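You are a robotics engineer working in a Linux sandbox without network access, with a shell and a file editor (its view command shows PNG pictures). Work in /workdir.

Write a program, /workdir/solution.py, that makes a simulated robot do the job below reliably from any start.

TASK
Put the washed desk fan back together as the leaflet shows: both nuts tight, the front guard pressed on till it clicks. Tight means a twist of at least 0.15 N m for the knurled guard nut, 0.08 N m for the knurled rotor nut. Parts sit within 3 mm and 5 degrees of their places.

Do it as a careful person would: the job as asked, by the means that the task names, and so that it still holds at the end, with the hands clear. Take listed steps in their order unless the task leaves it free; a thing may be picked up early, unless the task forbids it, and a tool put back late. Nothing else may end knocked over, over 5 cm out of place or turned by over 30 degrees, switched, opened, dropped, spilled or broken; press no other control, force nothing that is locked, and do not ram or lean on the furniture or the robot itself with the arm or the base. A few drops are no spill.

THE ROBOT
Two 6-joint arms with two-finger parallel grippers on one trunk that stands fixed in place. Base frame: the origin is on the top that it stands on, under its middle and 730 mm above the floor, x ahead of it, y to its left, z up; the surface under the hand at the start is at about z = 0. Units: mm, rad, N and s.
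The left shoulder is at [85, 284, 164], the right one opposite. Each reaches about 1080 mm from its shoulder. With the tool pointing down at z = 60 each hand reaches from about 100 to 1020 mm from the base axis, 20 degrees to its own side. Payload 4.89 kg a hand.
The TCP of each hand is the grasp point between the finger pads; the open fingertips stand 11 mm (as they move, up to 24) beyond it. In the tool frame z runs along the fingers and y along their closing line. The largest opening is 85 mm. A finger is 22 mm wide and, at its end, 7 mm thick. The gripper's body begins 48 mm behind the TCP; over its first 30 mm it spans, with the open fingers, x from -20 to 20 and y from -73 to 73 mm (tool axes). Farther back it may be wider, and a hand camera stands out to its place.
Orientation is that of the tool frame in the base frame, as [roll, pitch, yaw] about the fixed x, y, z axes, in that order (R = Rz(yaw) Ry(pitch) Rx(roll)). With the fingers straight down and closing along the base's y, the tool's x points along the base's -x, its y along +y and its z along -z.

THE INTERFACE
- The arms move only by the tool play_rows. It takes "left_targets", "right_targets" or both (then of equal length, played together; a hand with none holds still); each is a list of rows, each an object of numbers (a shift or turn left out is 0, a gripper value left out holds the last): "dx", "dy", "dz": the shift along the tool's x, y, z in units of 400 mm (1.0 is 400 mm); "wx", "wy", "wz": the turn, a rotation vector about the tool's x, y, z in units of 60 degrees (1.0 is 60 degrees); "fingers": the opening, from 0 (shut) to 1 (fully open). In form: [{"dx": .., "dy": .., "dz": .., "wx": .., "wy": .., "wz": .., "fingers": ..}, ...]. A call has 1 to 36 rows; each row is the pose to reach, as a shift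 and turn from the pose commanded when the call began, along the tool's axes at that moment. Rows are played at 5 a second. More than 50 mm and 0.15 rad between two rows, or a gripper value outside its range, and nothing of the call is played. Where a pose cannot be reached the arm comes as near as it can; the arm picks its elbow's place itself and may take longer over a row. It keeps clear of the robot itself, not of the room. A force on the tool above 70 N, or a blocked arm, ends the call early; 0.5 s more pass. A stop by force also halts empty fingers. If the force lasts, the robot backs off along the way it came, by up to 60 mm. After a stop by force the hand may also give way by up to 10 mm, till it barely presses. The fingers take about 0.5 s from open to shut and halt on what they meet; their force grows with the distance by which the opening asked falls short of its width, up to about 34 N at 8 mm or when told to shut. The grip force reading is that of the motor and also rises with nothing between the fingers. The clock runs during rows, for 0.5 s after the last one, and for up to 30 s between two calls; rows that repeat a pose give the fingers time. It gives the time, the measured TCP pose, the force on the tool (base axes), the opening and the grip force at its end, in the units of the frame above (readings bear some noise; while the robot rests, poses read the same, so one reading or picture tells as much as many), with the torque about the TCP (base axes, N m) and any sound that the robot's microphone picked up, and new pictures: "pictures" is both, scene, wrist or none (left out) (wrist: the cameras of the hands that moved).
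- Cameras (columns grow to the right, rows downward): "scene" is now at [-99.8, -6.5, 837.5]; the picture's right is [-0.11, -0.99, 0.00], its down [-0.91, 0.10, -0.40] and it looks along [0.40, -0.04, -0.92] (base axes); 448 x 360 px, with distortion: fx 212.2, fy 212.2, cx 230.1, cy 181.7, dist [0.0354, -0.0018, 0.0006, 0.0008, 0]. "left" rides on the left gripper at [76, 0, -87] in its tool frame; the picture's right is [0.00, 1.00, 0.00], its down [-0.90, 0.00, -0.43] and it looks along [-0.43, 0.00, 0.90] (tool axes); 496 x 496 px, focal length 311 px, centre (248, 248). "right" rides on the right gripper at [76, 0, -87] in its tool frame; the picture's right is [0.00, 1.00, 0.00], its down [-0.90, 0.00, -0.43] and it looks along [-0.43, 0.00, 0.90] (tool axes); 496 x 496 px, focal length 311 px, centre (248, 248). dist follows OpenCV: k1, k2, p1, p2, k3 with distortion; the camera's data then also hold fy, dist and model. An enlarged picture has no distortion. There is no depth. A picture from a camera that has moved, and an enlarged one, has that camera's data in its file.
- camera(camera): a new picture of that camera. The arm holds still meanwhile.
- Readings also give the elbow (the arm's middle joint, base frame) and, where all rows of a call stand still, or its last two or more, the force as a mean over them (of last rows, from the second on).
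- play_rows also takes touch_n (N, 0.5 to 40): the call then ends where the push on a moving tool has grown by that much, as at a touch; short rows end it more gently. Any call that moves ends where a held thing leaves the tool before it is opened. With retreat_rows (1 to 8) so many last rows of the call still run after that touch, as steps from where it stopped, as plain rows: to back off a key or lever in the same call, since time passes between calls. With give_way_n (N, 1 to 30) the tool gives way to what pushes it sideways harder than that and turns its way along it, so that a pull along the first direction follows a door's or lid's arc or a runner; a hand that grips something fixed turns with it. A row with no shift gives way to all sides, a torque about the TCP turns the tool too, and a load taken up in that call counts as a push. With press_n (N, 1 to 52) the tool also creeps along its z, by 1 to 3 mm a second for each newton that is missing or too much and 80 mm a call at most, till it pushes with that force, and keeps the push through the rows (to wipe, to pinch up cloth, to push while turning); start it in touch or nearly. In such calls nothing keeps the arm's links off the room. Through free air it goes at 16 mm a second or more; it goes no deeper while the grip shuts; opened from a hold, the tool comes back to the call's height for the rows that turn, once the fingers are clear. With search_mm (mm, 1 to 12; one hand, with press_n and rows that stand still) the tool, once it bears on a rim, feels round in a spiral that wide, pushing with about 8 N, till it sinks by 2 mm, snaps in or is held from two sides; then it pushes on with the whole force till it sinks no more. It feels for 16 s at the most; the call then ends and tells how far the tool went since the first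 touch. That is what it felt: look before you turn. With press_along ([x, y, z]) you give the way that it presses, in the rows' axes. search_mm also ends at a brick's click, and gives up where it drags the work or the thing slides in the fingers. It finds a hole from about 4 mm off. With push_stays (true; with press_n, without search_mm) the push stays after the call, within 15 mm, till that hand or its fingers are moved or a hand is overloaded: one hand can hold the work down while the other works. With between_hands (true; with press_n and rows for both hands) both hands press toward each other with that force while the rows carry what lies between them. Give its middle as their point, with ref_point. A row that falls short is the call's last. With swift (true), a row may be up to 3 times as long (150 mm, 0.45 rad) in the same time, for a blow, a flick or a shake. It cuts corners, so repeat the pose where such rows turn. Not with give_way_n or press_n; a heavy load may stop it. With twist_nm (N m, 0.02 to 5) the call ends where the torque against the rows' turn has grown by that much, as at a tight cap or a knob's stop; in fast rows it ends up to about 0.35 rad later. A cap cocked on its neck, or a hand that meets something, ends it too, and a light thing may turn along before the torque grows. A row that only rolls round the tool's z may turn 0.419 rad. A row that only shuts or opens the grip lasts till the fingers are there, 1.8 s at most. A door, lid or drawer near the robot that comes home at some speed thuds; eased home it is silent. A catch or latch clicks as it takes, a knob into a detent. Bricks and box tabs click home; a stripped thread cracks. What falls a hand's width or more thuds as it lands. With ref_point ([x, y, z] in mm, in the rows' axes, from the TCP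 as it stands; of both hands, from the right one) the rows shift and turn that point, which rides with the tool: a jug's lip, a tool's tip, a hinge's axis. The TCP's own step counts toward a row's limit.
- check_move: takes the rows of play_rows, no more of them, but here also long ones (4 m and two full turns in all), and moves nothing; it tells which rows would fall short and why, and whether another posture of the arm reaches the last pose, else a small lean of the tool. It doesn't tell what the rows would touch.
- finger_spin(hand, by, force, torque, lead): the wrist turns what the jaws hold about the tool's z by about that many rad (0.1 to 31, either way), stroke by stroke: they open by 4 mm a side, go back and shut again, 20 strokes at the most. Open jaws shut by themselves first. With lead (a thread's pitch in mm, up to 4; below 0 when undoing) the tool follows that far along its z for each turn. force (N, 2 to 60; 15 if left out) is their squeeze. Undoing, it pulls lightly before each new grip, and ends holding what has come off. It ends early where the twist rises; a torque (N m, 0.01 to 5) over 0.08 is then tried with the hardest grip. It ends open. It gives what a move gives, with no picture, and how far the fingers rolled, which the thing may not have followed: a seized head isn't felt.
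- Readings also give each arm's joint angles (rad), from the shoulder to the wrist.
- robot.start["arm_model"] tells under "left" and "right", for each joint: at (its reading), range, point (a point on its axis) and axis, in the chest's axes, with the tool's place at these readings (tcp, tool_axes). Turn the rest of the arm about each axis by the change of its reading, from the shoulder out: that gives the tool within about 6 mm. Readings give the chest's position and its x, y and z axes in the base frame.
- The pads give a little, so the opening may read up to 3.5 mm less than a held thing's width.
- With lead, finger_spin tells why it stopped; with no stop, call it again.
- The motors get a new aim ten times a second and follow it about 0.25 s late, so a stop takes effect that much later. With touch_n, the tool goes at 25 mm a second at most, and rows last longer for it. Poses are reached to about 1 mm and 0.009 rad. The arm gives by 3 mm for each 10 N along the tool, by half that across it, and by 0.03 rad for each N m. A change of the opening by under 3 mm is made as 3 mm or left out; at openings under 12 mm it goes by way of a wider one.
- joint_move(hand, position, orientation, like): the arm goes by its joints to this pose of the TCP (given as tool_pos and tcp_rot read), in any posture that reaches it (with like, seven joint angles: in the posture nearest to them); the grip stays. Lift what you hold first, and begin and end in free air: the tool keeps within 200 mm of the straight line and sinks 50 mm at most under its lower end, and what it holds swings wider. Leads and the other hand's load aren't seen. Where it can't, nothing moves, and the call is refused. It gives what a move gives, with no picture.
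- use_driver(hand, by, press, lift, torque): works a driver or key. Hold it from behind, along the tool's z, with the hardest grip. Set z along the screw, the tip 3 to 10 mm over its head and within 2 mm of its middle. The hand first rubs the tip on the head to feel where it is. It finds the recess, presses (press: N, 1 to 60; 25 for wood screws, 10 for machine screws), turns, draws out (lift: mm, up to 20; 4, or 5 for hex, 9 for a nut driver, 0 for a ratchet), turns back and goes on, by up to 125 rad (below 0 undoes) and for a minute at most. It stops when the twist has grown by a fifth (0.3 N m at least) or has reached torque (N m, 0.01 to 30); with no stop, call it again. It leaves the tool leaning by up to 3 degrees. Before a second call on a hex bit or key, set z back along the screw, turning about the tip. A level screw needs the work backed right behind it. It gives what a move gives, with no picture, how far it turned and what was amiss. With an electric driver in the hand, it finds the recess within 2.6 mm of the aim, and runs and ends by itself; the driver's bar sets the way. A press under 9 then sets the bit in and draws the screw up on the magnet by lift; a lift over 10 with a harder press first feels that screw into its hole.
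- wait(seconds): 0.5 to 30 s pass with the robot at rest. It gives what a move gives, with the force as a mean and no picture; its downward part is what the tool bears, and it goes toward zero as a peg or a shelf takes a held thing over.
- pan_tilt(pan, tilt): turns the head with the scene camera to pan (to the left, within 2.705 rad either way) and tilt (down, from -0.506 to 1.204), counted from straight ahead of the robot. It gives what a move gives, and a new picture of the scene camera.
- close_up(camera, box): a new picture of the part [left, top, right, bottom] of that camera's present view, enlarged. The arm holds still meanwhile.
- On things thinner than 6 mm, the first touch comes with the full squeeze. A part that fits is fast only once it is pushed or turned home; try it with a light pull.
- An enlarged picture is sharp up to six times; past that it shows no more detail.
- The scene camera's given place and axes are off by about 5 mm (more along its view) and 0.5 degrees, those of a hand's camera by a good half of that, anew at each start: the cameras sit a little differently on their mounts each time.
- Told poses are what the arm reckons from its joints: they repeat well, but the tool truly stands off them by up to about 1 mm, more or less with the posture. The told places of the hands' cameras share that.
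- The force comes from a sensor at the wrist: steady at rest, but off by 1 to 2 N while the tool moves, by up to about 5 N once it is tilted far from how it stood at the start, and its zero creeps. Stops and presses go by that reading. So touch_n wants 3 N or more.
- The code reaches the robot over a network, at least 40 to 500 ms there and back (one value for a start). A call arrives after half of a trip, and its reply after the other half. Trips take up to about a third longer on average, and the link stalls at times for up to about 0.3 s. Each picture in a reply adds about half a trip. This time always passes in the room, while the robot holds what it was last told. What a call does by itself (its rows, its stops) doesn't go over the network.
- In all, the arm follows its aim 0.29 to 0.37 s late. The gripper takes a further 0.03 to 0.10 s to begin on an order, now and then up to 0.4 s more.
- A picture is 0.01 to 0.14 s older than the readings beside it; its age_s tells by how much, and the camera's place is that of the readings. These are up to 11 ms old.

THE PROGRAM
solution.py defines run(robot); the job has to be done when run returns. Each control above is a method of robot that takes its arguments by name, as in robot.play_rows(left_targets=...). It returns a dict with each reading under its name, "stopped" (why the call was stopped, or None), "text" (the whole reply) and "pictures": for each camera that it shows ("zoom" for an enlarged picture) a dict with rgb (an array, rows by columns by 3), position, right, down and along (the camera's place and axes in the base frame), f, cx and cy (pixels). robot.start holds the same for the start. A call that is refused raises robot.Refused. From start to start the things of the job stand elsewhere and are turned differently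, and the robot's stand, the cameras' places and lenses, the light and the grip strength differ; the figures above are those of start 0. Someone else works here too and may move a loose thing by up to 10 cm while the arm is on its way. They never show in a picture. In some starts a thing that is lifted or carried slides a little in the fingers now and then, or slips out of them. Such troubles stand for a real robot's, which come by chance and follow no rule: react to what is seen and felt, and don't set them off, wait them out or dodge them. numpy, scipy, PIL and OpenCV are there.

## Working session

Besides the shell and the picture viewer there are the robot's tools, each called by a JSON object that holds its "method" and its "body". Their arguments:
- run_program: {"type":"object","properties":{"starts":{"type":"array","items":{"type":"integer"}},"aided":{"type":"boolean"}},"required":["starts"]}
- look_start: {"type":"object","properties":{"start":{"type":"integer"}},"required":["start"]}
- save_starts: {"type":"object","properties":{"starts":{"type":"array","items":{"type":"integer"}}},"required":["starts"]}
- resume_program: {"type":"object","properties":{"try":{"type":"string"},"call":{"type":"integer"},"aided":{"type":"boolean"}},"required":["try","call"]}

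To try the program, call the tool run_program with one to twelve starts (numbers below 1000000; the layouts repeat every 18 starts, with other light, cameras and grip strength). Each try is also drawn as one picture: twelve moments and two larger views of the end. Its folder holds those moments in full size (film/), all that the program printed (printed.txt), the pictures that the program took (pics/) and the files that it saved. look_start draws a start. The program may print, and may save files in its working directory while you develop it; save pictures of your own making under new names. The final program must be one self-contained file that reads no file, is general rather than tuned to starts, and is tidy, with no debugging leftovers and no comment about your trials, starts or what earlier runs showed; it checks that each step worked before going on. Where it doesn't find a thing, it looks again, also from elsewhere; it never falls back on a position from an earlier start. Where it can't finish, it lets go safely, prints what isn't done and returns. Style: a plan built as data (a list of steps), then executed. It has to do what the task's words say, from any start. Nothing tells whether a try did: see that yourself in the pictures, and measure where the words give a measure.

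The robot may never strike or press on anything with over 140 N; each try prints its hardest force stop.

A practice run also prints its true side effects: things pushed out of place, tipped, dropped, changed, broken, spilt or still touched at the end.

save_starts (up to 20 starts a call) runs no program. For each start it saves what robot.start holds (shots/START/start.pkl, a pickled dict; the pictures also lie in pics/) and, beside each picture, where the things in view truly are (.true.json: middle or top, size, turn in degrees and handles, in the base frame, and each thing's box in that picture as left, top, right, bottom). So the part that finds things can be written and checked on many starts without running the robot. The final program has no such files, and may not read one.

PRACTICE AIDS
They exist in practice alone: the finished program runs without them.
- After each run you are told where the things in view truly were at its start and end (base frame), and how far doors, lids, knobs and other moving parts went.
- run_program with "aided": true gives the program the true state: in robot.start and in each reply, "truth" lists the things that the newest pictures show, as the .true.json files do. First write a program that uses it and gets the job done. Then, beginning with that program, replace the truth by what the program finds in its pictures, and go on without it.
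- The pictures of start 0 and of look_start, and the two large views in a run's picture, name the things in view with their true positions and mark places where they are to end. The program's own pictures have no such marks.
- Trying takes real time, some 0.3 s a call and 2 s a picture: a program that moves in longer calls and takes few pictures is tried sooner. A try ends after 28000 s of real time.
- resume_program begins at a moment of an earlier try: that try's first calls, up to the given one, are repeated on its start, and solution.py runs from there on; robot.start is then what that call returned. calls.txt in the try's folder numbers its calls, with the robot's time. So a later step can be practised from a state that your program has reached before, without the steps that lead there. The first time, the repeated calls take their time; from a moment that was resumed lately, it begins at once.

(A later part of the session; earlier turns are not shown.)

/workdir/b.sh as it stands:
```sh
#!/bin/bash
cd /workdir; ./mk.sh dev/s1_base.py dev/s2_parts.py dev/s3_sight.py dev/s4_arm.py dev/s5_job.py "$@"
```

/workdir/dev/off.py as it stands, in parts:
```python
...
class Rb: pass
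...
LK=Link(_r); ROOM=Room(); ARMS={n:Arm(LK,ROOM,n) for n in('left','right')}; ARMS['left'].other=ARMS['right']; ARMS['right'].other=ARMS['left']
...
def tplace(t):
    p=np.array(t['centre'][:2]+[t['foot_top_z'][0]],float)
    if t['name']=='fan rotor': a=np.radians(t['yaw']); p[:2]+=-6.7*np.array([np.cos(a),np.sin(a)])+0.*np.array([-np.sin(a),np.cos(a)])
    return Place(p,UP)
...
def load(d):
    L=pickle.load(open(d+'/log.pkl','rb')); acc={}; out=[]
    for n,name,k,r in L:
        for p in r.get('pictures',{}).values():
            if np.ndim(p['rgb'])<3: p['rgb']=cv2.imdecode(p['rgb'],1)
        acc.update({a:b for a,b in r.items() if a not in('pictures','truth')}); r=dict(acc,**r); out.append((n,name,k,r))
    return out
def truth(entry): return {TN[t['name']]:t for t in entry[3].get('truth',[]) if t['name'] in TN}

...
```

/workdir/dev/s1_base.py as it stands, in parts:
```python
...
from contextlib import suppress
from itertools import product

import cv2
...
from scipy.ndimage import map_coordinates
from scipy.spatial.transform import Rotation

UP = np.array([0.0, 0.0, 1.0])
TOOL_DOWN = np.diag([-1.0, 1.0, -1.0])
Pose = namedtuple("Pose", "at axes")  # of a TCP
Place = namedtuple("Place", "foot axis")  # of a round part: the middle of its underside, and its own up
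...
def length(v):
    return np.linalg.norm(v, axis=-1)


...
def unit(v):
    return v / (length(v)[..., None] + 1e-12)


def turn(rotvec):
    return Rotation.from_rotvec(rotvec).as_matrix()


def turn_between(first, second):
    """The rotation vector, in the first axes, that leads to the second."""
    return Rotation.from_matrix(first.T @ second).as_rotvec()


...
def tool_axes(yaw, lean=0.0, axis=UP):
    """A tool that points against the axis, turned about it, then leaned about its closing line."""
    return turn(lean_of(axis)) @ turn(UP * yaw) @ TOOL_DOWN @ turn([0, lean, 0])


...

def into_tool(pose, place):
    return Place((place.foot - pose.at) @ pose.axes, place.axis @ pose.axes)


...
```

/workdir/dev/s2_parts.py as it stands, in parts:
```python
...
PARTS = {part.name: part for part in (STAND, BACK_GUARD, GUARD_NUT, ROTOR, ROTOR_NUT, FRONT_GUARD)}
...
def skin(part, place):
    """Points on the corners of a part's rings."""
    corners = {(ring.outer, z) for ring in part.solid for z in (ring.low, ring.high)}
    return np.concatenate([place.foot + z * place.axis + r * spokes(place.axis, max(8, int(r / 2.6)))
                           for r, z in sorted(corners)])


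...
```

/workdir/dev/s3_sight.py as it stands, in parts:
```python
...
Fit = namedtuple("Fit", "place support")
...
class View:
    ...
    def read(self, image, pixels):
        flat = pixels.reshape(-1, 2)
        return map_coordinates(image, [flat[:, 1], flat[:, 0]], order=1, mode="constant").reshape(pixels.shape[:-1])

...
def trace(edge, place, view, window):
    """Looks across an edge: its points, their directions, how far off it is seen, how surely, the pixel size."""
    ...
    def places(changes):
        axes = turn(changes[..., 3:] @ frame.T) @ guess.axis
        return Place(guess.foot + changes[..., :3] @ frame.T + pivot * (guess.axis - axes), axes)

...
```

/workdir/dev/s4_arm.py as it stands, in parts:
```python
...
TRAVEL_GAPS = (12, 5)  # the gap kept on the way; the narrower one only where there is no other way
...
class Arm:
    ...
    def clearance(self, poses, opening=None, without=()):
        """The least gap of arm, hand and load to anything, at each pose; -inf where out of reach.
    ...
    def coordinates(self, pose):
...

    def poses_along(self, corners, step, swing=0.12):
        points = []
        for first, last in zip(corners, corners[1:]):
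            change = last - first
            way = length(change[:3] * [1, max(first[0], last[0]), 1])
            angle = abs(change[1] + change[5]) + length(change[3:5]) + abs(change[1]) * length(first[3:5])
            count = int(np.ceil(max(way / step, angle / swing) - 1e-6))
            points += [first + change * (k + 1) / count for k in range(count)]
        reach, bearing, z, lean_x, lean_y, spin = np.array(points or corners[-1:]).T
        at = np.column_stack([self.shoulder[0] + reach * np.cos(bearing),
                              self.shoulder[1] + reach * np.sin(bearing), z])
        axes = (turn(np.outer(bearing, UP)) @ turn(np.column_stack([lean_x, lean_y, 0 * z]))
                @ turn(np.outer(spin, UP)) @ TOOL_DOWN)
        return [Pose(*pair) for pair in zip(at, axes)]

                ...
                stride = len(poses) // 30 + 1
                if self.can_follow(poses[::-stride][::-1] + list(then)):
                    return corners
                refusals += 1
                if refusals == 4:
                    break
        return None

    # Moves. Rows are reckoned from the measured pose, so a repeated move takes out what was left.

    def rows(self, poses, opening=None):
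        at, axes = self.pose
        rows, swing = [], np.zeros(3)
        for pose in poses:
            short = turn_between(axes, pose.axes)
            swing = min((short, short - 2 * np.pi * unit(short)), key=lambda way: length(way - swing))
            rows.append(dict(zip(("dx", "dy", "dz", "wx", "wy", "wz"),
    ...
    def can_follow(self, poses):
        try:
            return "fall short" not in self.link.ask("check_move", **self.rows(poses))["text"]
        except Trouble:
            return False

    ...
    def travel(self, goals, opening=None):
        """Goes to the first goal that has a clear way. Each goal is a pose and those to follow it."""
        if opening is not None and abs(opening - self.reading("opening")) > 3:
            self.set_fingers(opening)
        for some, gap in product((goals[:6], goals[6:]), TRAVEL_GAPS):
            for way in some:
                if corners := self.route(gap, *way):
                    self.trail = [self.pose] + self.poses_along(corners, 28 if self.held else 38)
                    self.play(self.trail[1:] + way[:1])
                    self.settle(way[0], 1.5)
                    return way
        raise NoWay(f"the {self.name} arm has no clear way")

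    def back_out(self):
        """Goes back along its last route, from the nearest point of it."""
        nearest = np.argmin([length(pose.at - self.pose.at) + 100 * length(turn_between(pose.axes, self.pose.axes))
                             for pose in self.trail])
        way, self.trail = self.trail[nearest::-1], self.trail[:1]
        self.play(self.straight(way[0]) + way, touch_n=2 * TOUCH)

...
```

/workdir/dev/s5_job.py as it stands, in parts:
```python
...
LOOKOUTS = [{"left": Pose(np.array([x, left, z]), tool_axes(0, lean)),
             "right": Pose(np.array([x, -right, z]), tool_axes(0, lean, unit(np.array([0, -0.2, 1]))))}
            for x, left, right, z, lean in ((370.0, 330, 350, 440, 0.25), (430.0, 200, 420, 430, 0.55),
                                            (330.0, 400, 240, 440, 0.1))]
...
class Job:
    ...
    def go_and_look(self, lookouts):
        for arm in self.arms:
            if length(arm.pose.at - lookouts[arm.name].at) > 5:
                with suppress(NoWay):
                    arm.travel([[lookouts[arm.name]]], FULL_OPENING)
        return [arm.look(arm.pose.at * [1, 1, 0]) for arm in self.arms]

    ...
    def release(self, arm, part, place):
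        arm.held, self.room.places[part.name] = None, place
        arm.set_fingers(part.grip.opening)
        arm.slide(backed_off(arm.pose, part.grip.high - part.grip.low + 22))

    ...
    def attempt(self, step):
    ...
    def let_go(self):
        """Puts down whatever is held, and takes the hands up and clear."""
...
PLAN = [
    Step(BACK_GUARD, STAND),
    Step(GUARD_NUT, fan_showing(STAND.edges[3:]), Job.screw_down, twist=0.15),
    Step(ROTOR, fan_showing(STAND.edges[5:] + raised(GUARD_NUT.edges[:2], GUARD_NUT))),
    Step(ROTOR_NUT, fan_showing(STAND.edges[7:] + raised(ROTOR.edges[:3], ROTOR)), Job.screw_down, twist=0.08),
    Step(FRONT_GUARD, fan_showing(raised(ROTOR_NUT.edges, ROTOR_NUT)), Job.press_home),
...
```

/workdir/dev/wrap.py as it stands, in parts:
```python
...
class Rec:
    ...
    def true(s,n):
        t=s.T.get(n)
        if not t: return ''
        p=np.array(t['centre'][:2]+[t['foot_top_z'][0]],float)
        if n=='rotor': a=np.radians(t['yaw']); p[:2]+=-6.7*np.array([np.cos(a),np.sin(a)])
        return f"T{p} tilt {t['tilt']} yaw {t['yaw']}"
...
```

View /workdir/pics/a.png

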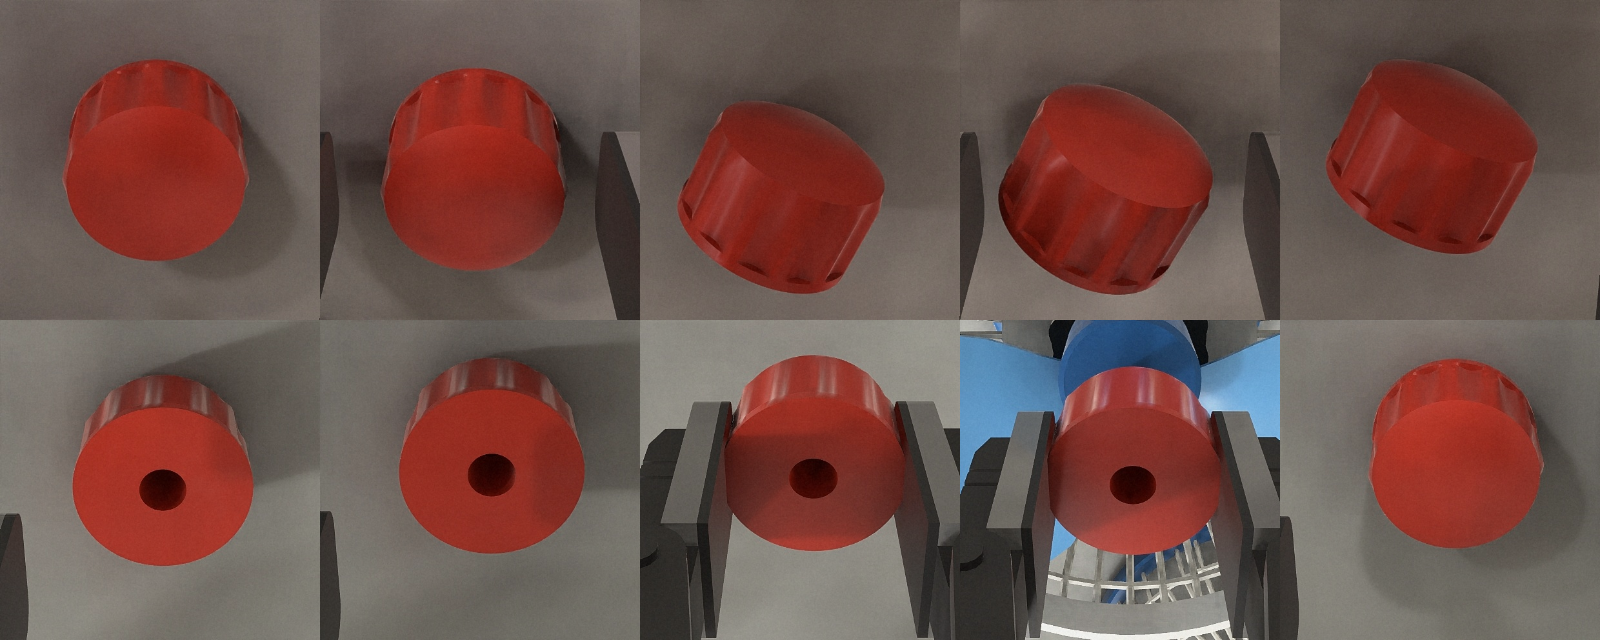

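```bash
cd /workdir; python3 - <<'E'
p='dev/s4_arm.py'; s=open(p).read()
a=s.index("    def poses_along(self"); b=s.index("    # Moves. Rows are")
s=s[:a]+'''    def poses_at(self, points):
        reach, bearing, z, lean_x, lean_y, spin = np.array(points).T
        at = np.column_stack([self.shoulder[0] + reach * np.cos(bearing),
                              self.shoulder[1] + reach * np.sin(bearing), z])
        axes = (turn(np.outer(bearing, UP)) @ turn(np.column_stack([lean_x, lean_y, 0 * z]))
                @ turn(np.outer(spin, UP)) @ TOOL_DOWN)
        return [Pose(*pair) for pair in zip(at, axes)]

    def poses_along(self, corners, step, swing=0.12):
        points = []
        for first, last in zip(corners, corners[1:]):
            change = last - first
            way = length(change[:3] * [1, max(first[0], last[0]), 1])
            angle = abs(change[1] + change[5]) + length(change[3:5]) + abs(change[1]) * length(first[3:5])
            count = int(np.ceil(max(way / step, angle / swing) - 1e-6))
            points += [first + change * (k + 1) / count for k in range(count)]
        return self.poses_at(points or corners[-1:])

    def plain_routes(self, first, last, clear):
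        """Clear lists of corners, from the plainest on. A load stays low over the table for as long as it can."""
        def at_height(point, z):
            return np.concatenate([point[:2], [z], point[3:]])

        low, high = sorted((first[2], last[2]))
        routes = []
        if self.held and last[2] > first[2]:
            corners = [first + share * (last - first) for share in (1, 0.85, 0.7, 0.55, 0.4, 0.25, 0.1, 0, -0.1, -0.25)]
            routes += [[first, at_height(corner, low), at_height(corner, high), last] for corner in corners]
        if not self.held or high - low < 30:
            routes.append([first, last])
        routes += [[first, at_height(first, z), at_height(last, z), last]
                   for z in [high] + [z for z in (120, 180, 240, 300, 360, 430) if z > high + 15]]
        return (corners for corners in routes if clear(self.poses_along(corners, 12)).all())

    def detours(self, first, last, clear):
        """Clear lists of corners through a web of points that are strewn about the plain way, shortest first."""
        random, count = np.random.default_rng(0), 500
        points = first + np.clip(random.uniform(-0.4, 1.4, (count, 1)), 0, 1) * (last - first)
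        points[:, 3:5] *= random.uniform(size=(count, 1))
        points += random.normal(size=(count, 6)) * random.uniform(0.3, 1.5, (count, 1)) * [90, 0.25, 90, 0, 0, 0.4]
        points[:, 2] = np.maximum(points[:, 2], min(first[2], last[2]))
        points = np.vstack([first, last, points[clear(self.poses_at(points))]])
        costs = length((points[:, None] - points) * [1, 400, 1, 200, 200, 60]) ** 1.3
        passable = cache(lambda a, b: clear(self.poses_along(points[[a, b]], 12)).all())
        for _ in range(120):
            onward = dijkstra(costs, indices=1, return_predecessors=True)[1]
            if onward[0] < 0:
                return
            path = [0]
            while path[-1] != 1:
                path.append(onward[path[-1]])
            legs = list(zip(path, path[1:]))
            blocked = [leg for leg in legs if not passable(*leg)]
            if not blocked:
                yield points[path]
            for a, b in blocked or legs:
                costs[a, b] = costs[b, a] = np.inf

    def route(self, routes, gap, goal, *then):
        """Corners of a way to the goal that keeps the gap and that the robot can follow (and on through `then`)."""
        start = self.pose
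        ends = self.clearance([start, goal])

        def clear(poses):
            gone, to_go = apart(poses, start), apart(poses, goal)
            needed = np.minimum(np.minimum(ends[0] + 0.25 * gone, ends[1] + 0.25 * to_go), gap)
            gaps = self.clearance(poses)
            return (gaps >= needed - 2) & (np.isfinite(gaps) | (gone < 25))

        if ends[1] > 0:
            for corners in islice(routes(self.coordinates(start), self.coordinates(goal), clear), 3):
                poses = self.poses_along(corners, 12)
                if self.can_follow(poses[::-(len(poses) // 30 + 1)][::-1] + list(then)):
                    return corners
        return None

'''+s[b:]
a=s.index("        for some, gap in product((goals[:6]"); b=s.index("                    self.trail = [self.pose] + self.poses_along(corners, 28")
s=s[:a]+'''        searches = [(self.plain_routes, goals[:6]), (self.detours, goals[:1]), (self.plain_routes, goals[6:]),
                    (self.detours, goals[1::len(goals) // 4 + 1])]
        for (routes, some), gap in product(searches, TRAVEL_GAPS):
            for way in some:
                if (corners := self.route(routes, gap, *way)) is not None:
'''+s[b:]
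s=s.replace('''        nearest = np.argmin([length(pose.at - self.pose.at) + 100 * length(turn_between(pose.axes, self.pose.axes))
                             for pose in self.trail])
        way, self.trail = self.trail[nearest::-1], self.trail[:1]''','''        way, self.trail = self.trail[np.argmin(apart(self.trail, self.pose))::-1], self.trail[:1]''')
open(p,'w').write(s)
p='dev/s1_base.py'; s=open(p).read()
s=s.replace("from itertools import product\n","from functools import cache\nfrom itertools import islice, product\n")
s=s.replace("from scipy.spatial.transform","from scipy.sparse.csgraph import dijkstra\nfrom scipy.spatial.transform")
s=s.replace('''def into_tool(''','''def apart(poses, pose):
    """How far each of the poses is from the one; a turn counts 100 mm a radian."""
    at, axes = map(np.array, zip(*poses))
    return length(at - pose.at) + 100 * length(turn_between(pose.axes, axes))


def into_tool(''')
open(p,'w').write(s)
E
python3 --version; ls shots | tr '\n' ' '; python3 - <<'E'
import json,glob
f=glob.glob('/workdir/shots/4/pics/*.true.json'); print(f); print(open(f[0]).read()[:1500])
E
grep -h "truly, at the start" -r runs/*/ 2>/dev/null | head -1 | cut -c1-100; ls runs/031_start58; grep -h "find_surroundings" runs/0{28,30,31}*/trace.txt -H | sed 's/.*start\([0-9]*\).*surroundings/\1/' | awk '{print $1%18, $0}' | sort -n
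```

```text
Python 3.13.15
0 1 10 11 12 13 14 15 16 17 2 3 4 5 6 7 8 9 ['/workdir/shots/4/pics/000_scene.true.json', '/workdir/shots/4/pics/000_right.true.json', '/workdir/shots/4/pics/000_left.true.json']
{"time_s": 0.0, "things": [{"name": "desk fan stand", "centre": [209.0, -51.0, 83.0], "size": [130.0, 130.0, 165.0], "yaw": 174.0, "tilt": 0, "foot_top_z": [0.0, 165.0], "box": [214, 171, 239, 199]}, {"name": "white back guard", "centre": [195.0, 150.0, 20.0], "size": [171.0, 171.0, 40.0], "yaw": -75.0, "tilt": 0, "foot_top_z": [0.0, 40.0], "box": [169, 178, 204, 213]}, {"name": "fan rotor", "centre": [224.0, -460.0, 13.0], "size": [126.0, 137.0, 26.0], "yaw": -41.0, "tilt": 0, "foot_top_z": [0.0, 26.0], "box": [287, 160, 305, 171]}, {"name": "knurled guard nut", "centre": [250.0, 327.0, 7.0], "size": [48.0, 48.0, 13.0], "yaw": -81.0, "tilt": 0, "foot_top_z": [0.0, 13.0], "box": [146, 187, 157, 198]}, {"name": "knurled rotor nut", "centre": [361.0, 295.0, 10.0], "size": [32.0, 32.0, 20.0], "yaw": -147.0, "tilt": 0, "foot_top_z": [0.0, 20.0], "box": [153, 168, 161, 175]}, {"name": "blue front guard", "centre": [260.0, -248.0, 30.0], "size": [180.0, 180.0, 59.0], "yaw": -87.0, "tilt": 0, "foot_top_z": [0.0, 59.0], "box": [243, 156, 277, 188]}, {"name": "leaflet", "centre": [506.0, 199.0, 133.0], "size": [420.0, 193.0, 265.0], "yaw": -90.0, "tilt": 0, "foot_top_z": [0.0, 265.0], "box": [104, 95, 213, 168]}, {"name": "harmonica", "centre": [490.0, -465.0, 11.0], "size": [102.0, 28.0, 21.0], "yaw": -98.0, "tilt": 0, "foot_top_z": [0.0, 21.0], "box": [278, 127, 296, 134]}, {"name": "pack of cards", "centre": [580.0, -430.0, 10.0], "size": [66.0, 92.0, 19.0], "yaw": -78.0, "tilt": 0
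calls.txt
film
film.png
log.pkl
pics
printed.txt
solution.py
trace.txt
0 54 [431.1 255.4   0. ] wall 636.0 
1 55 [425.3 247.6   0. ] wall 678.0 
2 56 [432.1 266.2   0. ] wall 628.0 
3 57 [391.6 159.8  -0. ] wall 576.0 
4 58 [421.  204.7  -0. ] wall 528.0 
5 59 [445.8 340.6   0. ] wall 676.0 
6 60 [399.1 175.6  -0. ] wall 526.0 
7 61 [391.9 273.2   0. ] wall 674.0 
8 44 [418.7 325.8   0. ] wall 682.0 
8 44 [418.9 329.5   0. ] wall 682.0 
8 62 [416.5 321.9   0. ] wall 674.0 
9 45 [535.3 194.9   0. ] wall 574.0 
9 45 [535.4 195.2   0. ] wall 574.0 
9 63 [524.1 199.4   0. ] wall 580.0 
10 46 [419.5 224.7   0. ] wall 582.0 
10 46 [419.8 224.7   0. ] wall 582.0 
10 64 [419.  228.6   0. ] wall 576.0 
11 47 [370.  265.1  -0. ] wall 626.0 
11 65 [363.2 257.1  -0. ] wall 624.0 
12 48 [478.7 242.2   0. ] wall 626.0 
12 48 [479.5 241.7   0. ] wall 626.0 
13 49 [438.4 280.1  -0. ] wall 634.0 
13 49 [438.5 279.8  -0. ] wall 634.0 
14 50 [407.5 292.9  -0. ] wall 678.0 
14 50 [408.9 290.7  -0. ] wall 678.0 
15 51 [523.4 210.1  -0. ] wall 572.0 
16 52 [513.6 195.9  -0. ] wall 576.0 
16 52 [514.3 193.2  -0. ] wall 576.0 
17 53 [522.1 142.2  -0. ] wall 574.0 
17 53 [523.1 143.8   0. ] wall 574.0 
```

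```bash
cd /workdir; cat > dev/t42.py <<'E'
exec(open('/workdir/dev/off.py').read())
import re
out={}
for d in sorted(glob.glob('/workdir/runs/028_start*')+glob.glob('/workdir/runs/031_start*')):
    s=int(d.split('start')[1]); L=pickle.load(open(d+'/log.pkl','rb')); T={}
    for e in L[:60]:
        for n,t in truth(e).items(): T.setdefault(n,t)
    tr=open(d+'/trace.txt').read(); w=float(re.search(r'wall ([\d.]+)',tr).group(1))
    lf=T.pop('leaflet'); a=np.radians(lf['yaw']+90); R=turn(a*UP)
    if len(T)==6: out[s%18]=dict(places={n:tplace(t).foot for n,t in T.items()},leaflet=(np.array(lf['centre'][:2]+[0.])-R@[96.5,0,0],R),wall=w)
print(sorted(out)); pickle.dump(out,open('/workdir/dev/layouts.pkl','wb'))
E
python3 dev/t42.py
cat > dev/dry.py <<'E'
exec(open('/workdir/dev/off.py').read())
from multiprocessing import Pool
LAY=pickle.load(open('/workdir/dev/layouts.pkl','rb'))
def dry(args):
    lay,seed=args; rnd=np.random.default_rng(seed*100+lay); D=LAY[lay]; log=[]
    r=Rb(); r.start=pickle.load(open(f'/workdir/shots/{lay}/start.pkl','rb')); job=Job(r); R=job.link.readings
    job.room.leaflet=Pose(*D['leaflet']); job.room.left_wall=D['wall']
    job.room.places={n:Place(f.copy(),UP) for n,f in D['places'].items()}
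    if seed:
        for n in rnd.permutation(list(PARTS)[1:])[:3]:
            for _ in range(30):
                f=job.room.places[n].foot+np.r_[rnd.uniform(-75,75,2),0]
                if job.room.gap(skin(PARTS[n],Place(f,UP)),[n]).min()>3 and min(length(f[:2]-a.shoulder[:2]) for a in job.arms)>80+PARTS[n].radius and length(f[:2])>60+PARTS[n].radius: job.room.places[n]=Place(f,UP); break
    def play(self,poses,opening=None,**o):
        R[self.name+'_tool_pos']=poses[-1].at; R[self.name+'_tcp_rot']=Rotation.from_matrix(poses[-1].axes).as_euler('xyz')
        if opening is not None: R[self.name+'_opening']=opening or cur[0].grip.width
        return False
    Arm.play=play; Arm.can_follow=lambda s,p:True; Arm.views_of=lambda s,p,pl:[1]; Arm.look=lambda s,*a:1; Arm.measure_load=lambda s:None; Arm.press=lambda s,**k:None
    Job.look_again=lambda s,*a:0
    G=globals(); G['find_near']=lambda v,p,g,*a:Fit(g,1); G['fit_edges']=lambda v,e,g,*a,**k:Fit(g,1); G['mismatch']=lambda v,m,o,f:0*o[:,0]
    Job.survey=lambda s,step:s.go_and_look(LOOKOUTS[0])
    Job.rests_on_fan=lambda s,*a:True
    det=DET
    def detours(self,f,l,c):
        t=time.process_time(); got=False
        for x in det(self,f,l,c): got=True; log.append(f'detour{len(x)}({time.process_time()-t:.0f}s)'); yield x
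        log.append(f'nodetour({time.process_time()-t:.0f}s)')
    Arm.detours=detours
    def trav(self,goals,opening=None):
        try: return TRAV(self,goals,opening)
        except NoWay: log.append(f'NOWAY[{self.name} {self.pose.at.round()}->{goals[0][0].at.round() if goals else None}]'); raise
    Arm.travel=trav
    cur=[None]; t=time.process_time()
    def fasten(job,arm,step): job.release(arm,step.part,Place(job.fan+step.part.seat*UP,UP))
    for step in PLAN:
        cur[0]=step.part; log.append('|'+step.part.name[:7])
        try: job.attempt(step._replace(fasten=fasten))
        except Trouble as e: log.append('FAIL '+str(e)); break
    job.let_go()
    return f'{lay} {seed} cpu{time.process_time()-t:.0f} '+' '.join(log)
DET=Arm.detours; TRAV=Arm.travel
if __name__=='__main__':
    seeds=eval(sys.argv[1]); lays=eval(sys.argv[2]) if len(sys.argv)>2 else sorted(LAY)
    with Pool(os.cpu_count()) as p:
        for l in p.imap(dry,[(l,s) for s in seeds for l in lays]):
            if len(sys.argv)>3 or 'NOWAY' in l or 'FAIL' in l or 'detour' in l: print(l,flush=True)
E
nproc; OMP_NUM_THREADS=1 OPENBLAS_NUM_THREADS=1 timeout 550 python3 dev/dry.py [0]
```

```text
[0, 1, 2, 3, 4, 5, 6, 7, 8, 9, 10, 11, 12, 13, 14, 15, 16, 17]
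2
3 0 cpu7 |back gu |guard n detour8(1s) detour8(0s) |rotor |rotor n |front g
4 0 cpu16 |back gu detour8(1s) |guard n detour9(0s) |rotor |rotor n |front g
6 0 cpu10 |back gu detour9(0s) |guard n detour8(0s) |rotor |rotor n detour13(0s) |front g
10 0 cpu6 |back gu |guard n detour9(0s) |rotor |rotor n |front g
11 0 cpu4 |back gu detour8(0s) |guard n |rotor |rotor n |front g
14 0 cpu4 |back gu detour8(0s) |guard n |rotor |rotor n |front g
```

```bash
cd /workdir; sed -i 's/\[1, 400, 1, 200, 200, 60\]) \*\* 1.3/[1, 400, 1, 200, 200, 60]) ** 1.2/; s/for _ in range(120):/for _ in range(200):/' dev/s4_arm.py;  OMP_NUM_THREADS=1 OPENBLAS_NUM_THREADS=1 timeout 570 python3 dev/dry.py [0,1,2,3,4,5] | cut -c1-330
```

```text
3 0 cpu8 |back gu |guard n detour6(1s) detour6(0s) |rotor |rotor n |front g
4 0 cpu15 |back gu detour7(1s) |guard n detour8(0s) |rotor |rotor n |front g
6 0 cpu10 |back gu detour9(0s) |guard n detour7(0s) |rotor |rotor n detour12(0s) |front g
10 0 cpu6 |back gu |guard n detour6(1s) |rotor |rotor n |front g
11 0 cpu4 |back gu detour7(0s) |guard n |rotor |rotor n |front g
14 0 cpu4 |back gu detour8(0s) |guard n |rotor |rotor n |front g
3 1 cpu7 |back gu |guard n detour6(1s) detour6(0s) |rotor |rotor n |front g
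4 1 cpu8 |back gu |guard n detour8(0s) |rotor |rotor n |front g
6 1 cpu10 |back gu detour9(0s) |guard n detour7(0s) detour6(1s) |rotor |rotor n NOWAY[left [302. 408.  64.]->None] NOWAY[left [302. 408.  64.]->None] detour11(0s) |front g
10 1 cpu6 |back gu |guard n detour5(0s) |rotor |rotor n |front g
11 1 cpu4 |back gu detour7(0s) |guard n |rotor |rotor n |front g
14 1 cpu4 |back gu detour8(0s) |guard n |rotor |rotor n |front g
3 2 cpu8 |back gu |guard n detour6(1s) detour6(0s) |rotor |rotor n |front g
6 2 cpu9 |back gu detour9(0s) |guard n detour7(0s) |rotor |rotor n detour12(0s) |front g
10 2 cpu9 |back gu |guard n nodetour(2s) detour8(0s) detour5(0s) |rotor |rotor n |front g
11 2 cpu6 |back gu detour7(0s) |guard n |rotor |rotor n |front g
14 2 cpu4 |back gu detour8(0s) |guard n |rotor |rotor n |front g
3 3 cpu6 |back gu |guard n detour6(0s) |rotor |rotor n |front g
4 3 cpu15 |back gu detour7(1s) |guard n detour8(0s) detour7(0s) |rotor |rotor n |front g
6 3 cpu17 |back gu detour9(0s) detour6(1s) |guard n detour6(1s) |rotor |rotor n detour10(0s) |front g
10 3 cpu7 |back gu |guard n detour5(1s) detour5(0s) |rotor |rotor n |front g
11 3 cpu4 |back gu detour7(0s) |guard n |rotor |rotor n |front g
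14 3 cpu4 |back gu detour8(0s) |guard n |rotor |rotor n |front g
3 4 cpu7 |back gu |guard n detour8(1s) detour6(1s) |rotor |rotor n |front g
4 4 cpu6 |back gu |guard n detour8(0s) |rotor |rotor n |front g
6 4 cpu14 |back gu detour9(0s) |guard n detour11(0s) |rotor |rotor n NOWAY[left [305. 412.  64.]->None] NOWAY[left [305. 412.  64.]->None] detour11(0s) |front g
10 4 cpu7 |back gu |guard n detour6(1s) |rotor |rotor n |front g
11 4 cpu4 |back gu detour7(0s) |guard n |rotor |rotor n |front g
14 4 cpu4 |back gu detour8(0s) |guard n |rotor |rotor n |front g
3 5 cpu6 |back gu |guard n detour6(1s) |rotor |rotor n |front g
4 5 cpu14 |back gu detour7(1s) |guard n |rotor |rotor n |front g
6 5 cpu10 |back gu detour9(0s) |guard n detour8(0s) |rotor |rotor n detour12(0s) |front g
10 5 cpu8 |back gu |guard n detour6(0s) detour7(1s) |rotor |rotor n |front g
11 5 cpu4 |back gu detour7(0s) |guard n |rotor |rotor n |front g
14 5 cpu4 |back gu detour8(0s) |guard n |rotor |rotor n |front g
```

```bash
cd /workdir; cat > dev/t43.py <<'E'
exec(open('/workdir/dev/off.py').read())
LAY=pickle.load(open('/workdir/dev/layouts.pkl','rb'))
def setp(n,p): LK.readings[n+'_tool_pos']=p.at; LK.readings[n+'_tcp_rot']=Rotation.from_matrix(p.axes).as_euler('xyz')
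for n in ARMS: setp(n,LOOKOUTS[0][n])
for name,cands in (('left',[(370,330,440,.25),(400,200,400,.3),(380,200,360,.25),(360,180,330,.15),(400,160,400,.2),(330,400,440,.1),(370,420,440,.25),(350,430,400,.1),(370,460,400,.2)]),('right',[(370,-350,440,.25),(400,-200,400,.3),(360,-180,360,.15),(330,-240,440,.1),(380,-460,400,.25),(330,-460,440,.1)])):
  for c in cands:
    g=[]
    for l in range(18):
        D=LAY[l]; ROOM.leaflet=Pose(*D['leaflet']); ROOM.left_wall=D['wall']; ROOM.places={n:Place(f,UP) for n,f in D['places'].items()}
        g.append(ARMS[name].clearance([Pose(np.array(c[:3],float),tool_axes(0,c[3],UP if name=='left' else unit(np.array([0,-.2,1]))))],85)[0])
    print(name,c,np.round(g).clip(-99,99).astype(int))
E
python3 dev/t43.py
```

```text
left (370, 330, 440, 0.25) [99 99 99 69 21 99 19 99 99 73 69 78 99 99 99 65 69 67]
left (400, 200, 400, 0.3) [97 92 98 58 44 99 42 58 85 96 85 35 99 99 77 88 92 90]
left (380, 200, 360, 0.25) [99 99 99 84 36 99 34 91 99 88 84 68 99 99 99 80 84 82]
left (360, 180, 330, 0.15) [99 99 99 70 22 99 20 99 99 74 70 99 99 99 99 66 70 68]
left (400, 160, 400, 0.2) [99 99 99 85 40 99 38 84 99 92 88 61 99 99 99 84 88 86]
left (330, 400, 440, 0.1) [ 97  99  89  37 -11  99 -13  99  99  41  37  85  87  95  99  33  37  35]
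left (370, 420, 440, 0.25) [ 71  99  63  11 -37  99 -39  99  99  15  11  59  61  69  99   7  11   9]
left (350, 430, 400, 0.1) [ 77  97  69  17 -31  97 -33  97  97  21  17  65  67  75  97  13  17  15]
left (370, 460, 400, 0.2) [ 49  91  41 -11 -59  89 -61  87  87  -7 -11  37  39  47  91 -15 -11 -13]
right (370, -350, 440, 0.25) [99 99 99 99 99 99 99 99 99 99 99 78 99 99 99 99 99 99]
right (400, -200, 400, 0.3) [97 92 98 58 79 99 63 58 85 99 85 35 99 99 77 99 99 99]
right (360, -180, 360, 0.15) [99 99 99 99 99 99 99 99 99 99 99 99 99 99 99 99 99 99]
right (330, -240, 440, 0.1) [99 99 99 99 99 99 99 99 99 99 99 99 99 99 99 99 99 99]
right (380, -460, 400, 0.25) [99 99 99 92 99 99 96 91 99 99 99 68 99 99 99 99 99 99]
right (330, -460, 440, 0.1) [99 99 99 99 99 99 99 99 99 99 99 99 99 99 99 99 99 99]
```

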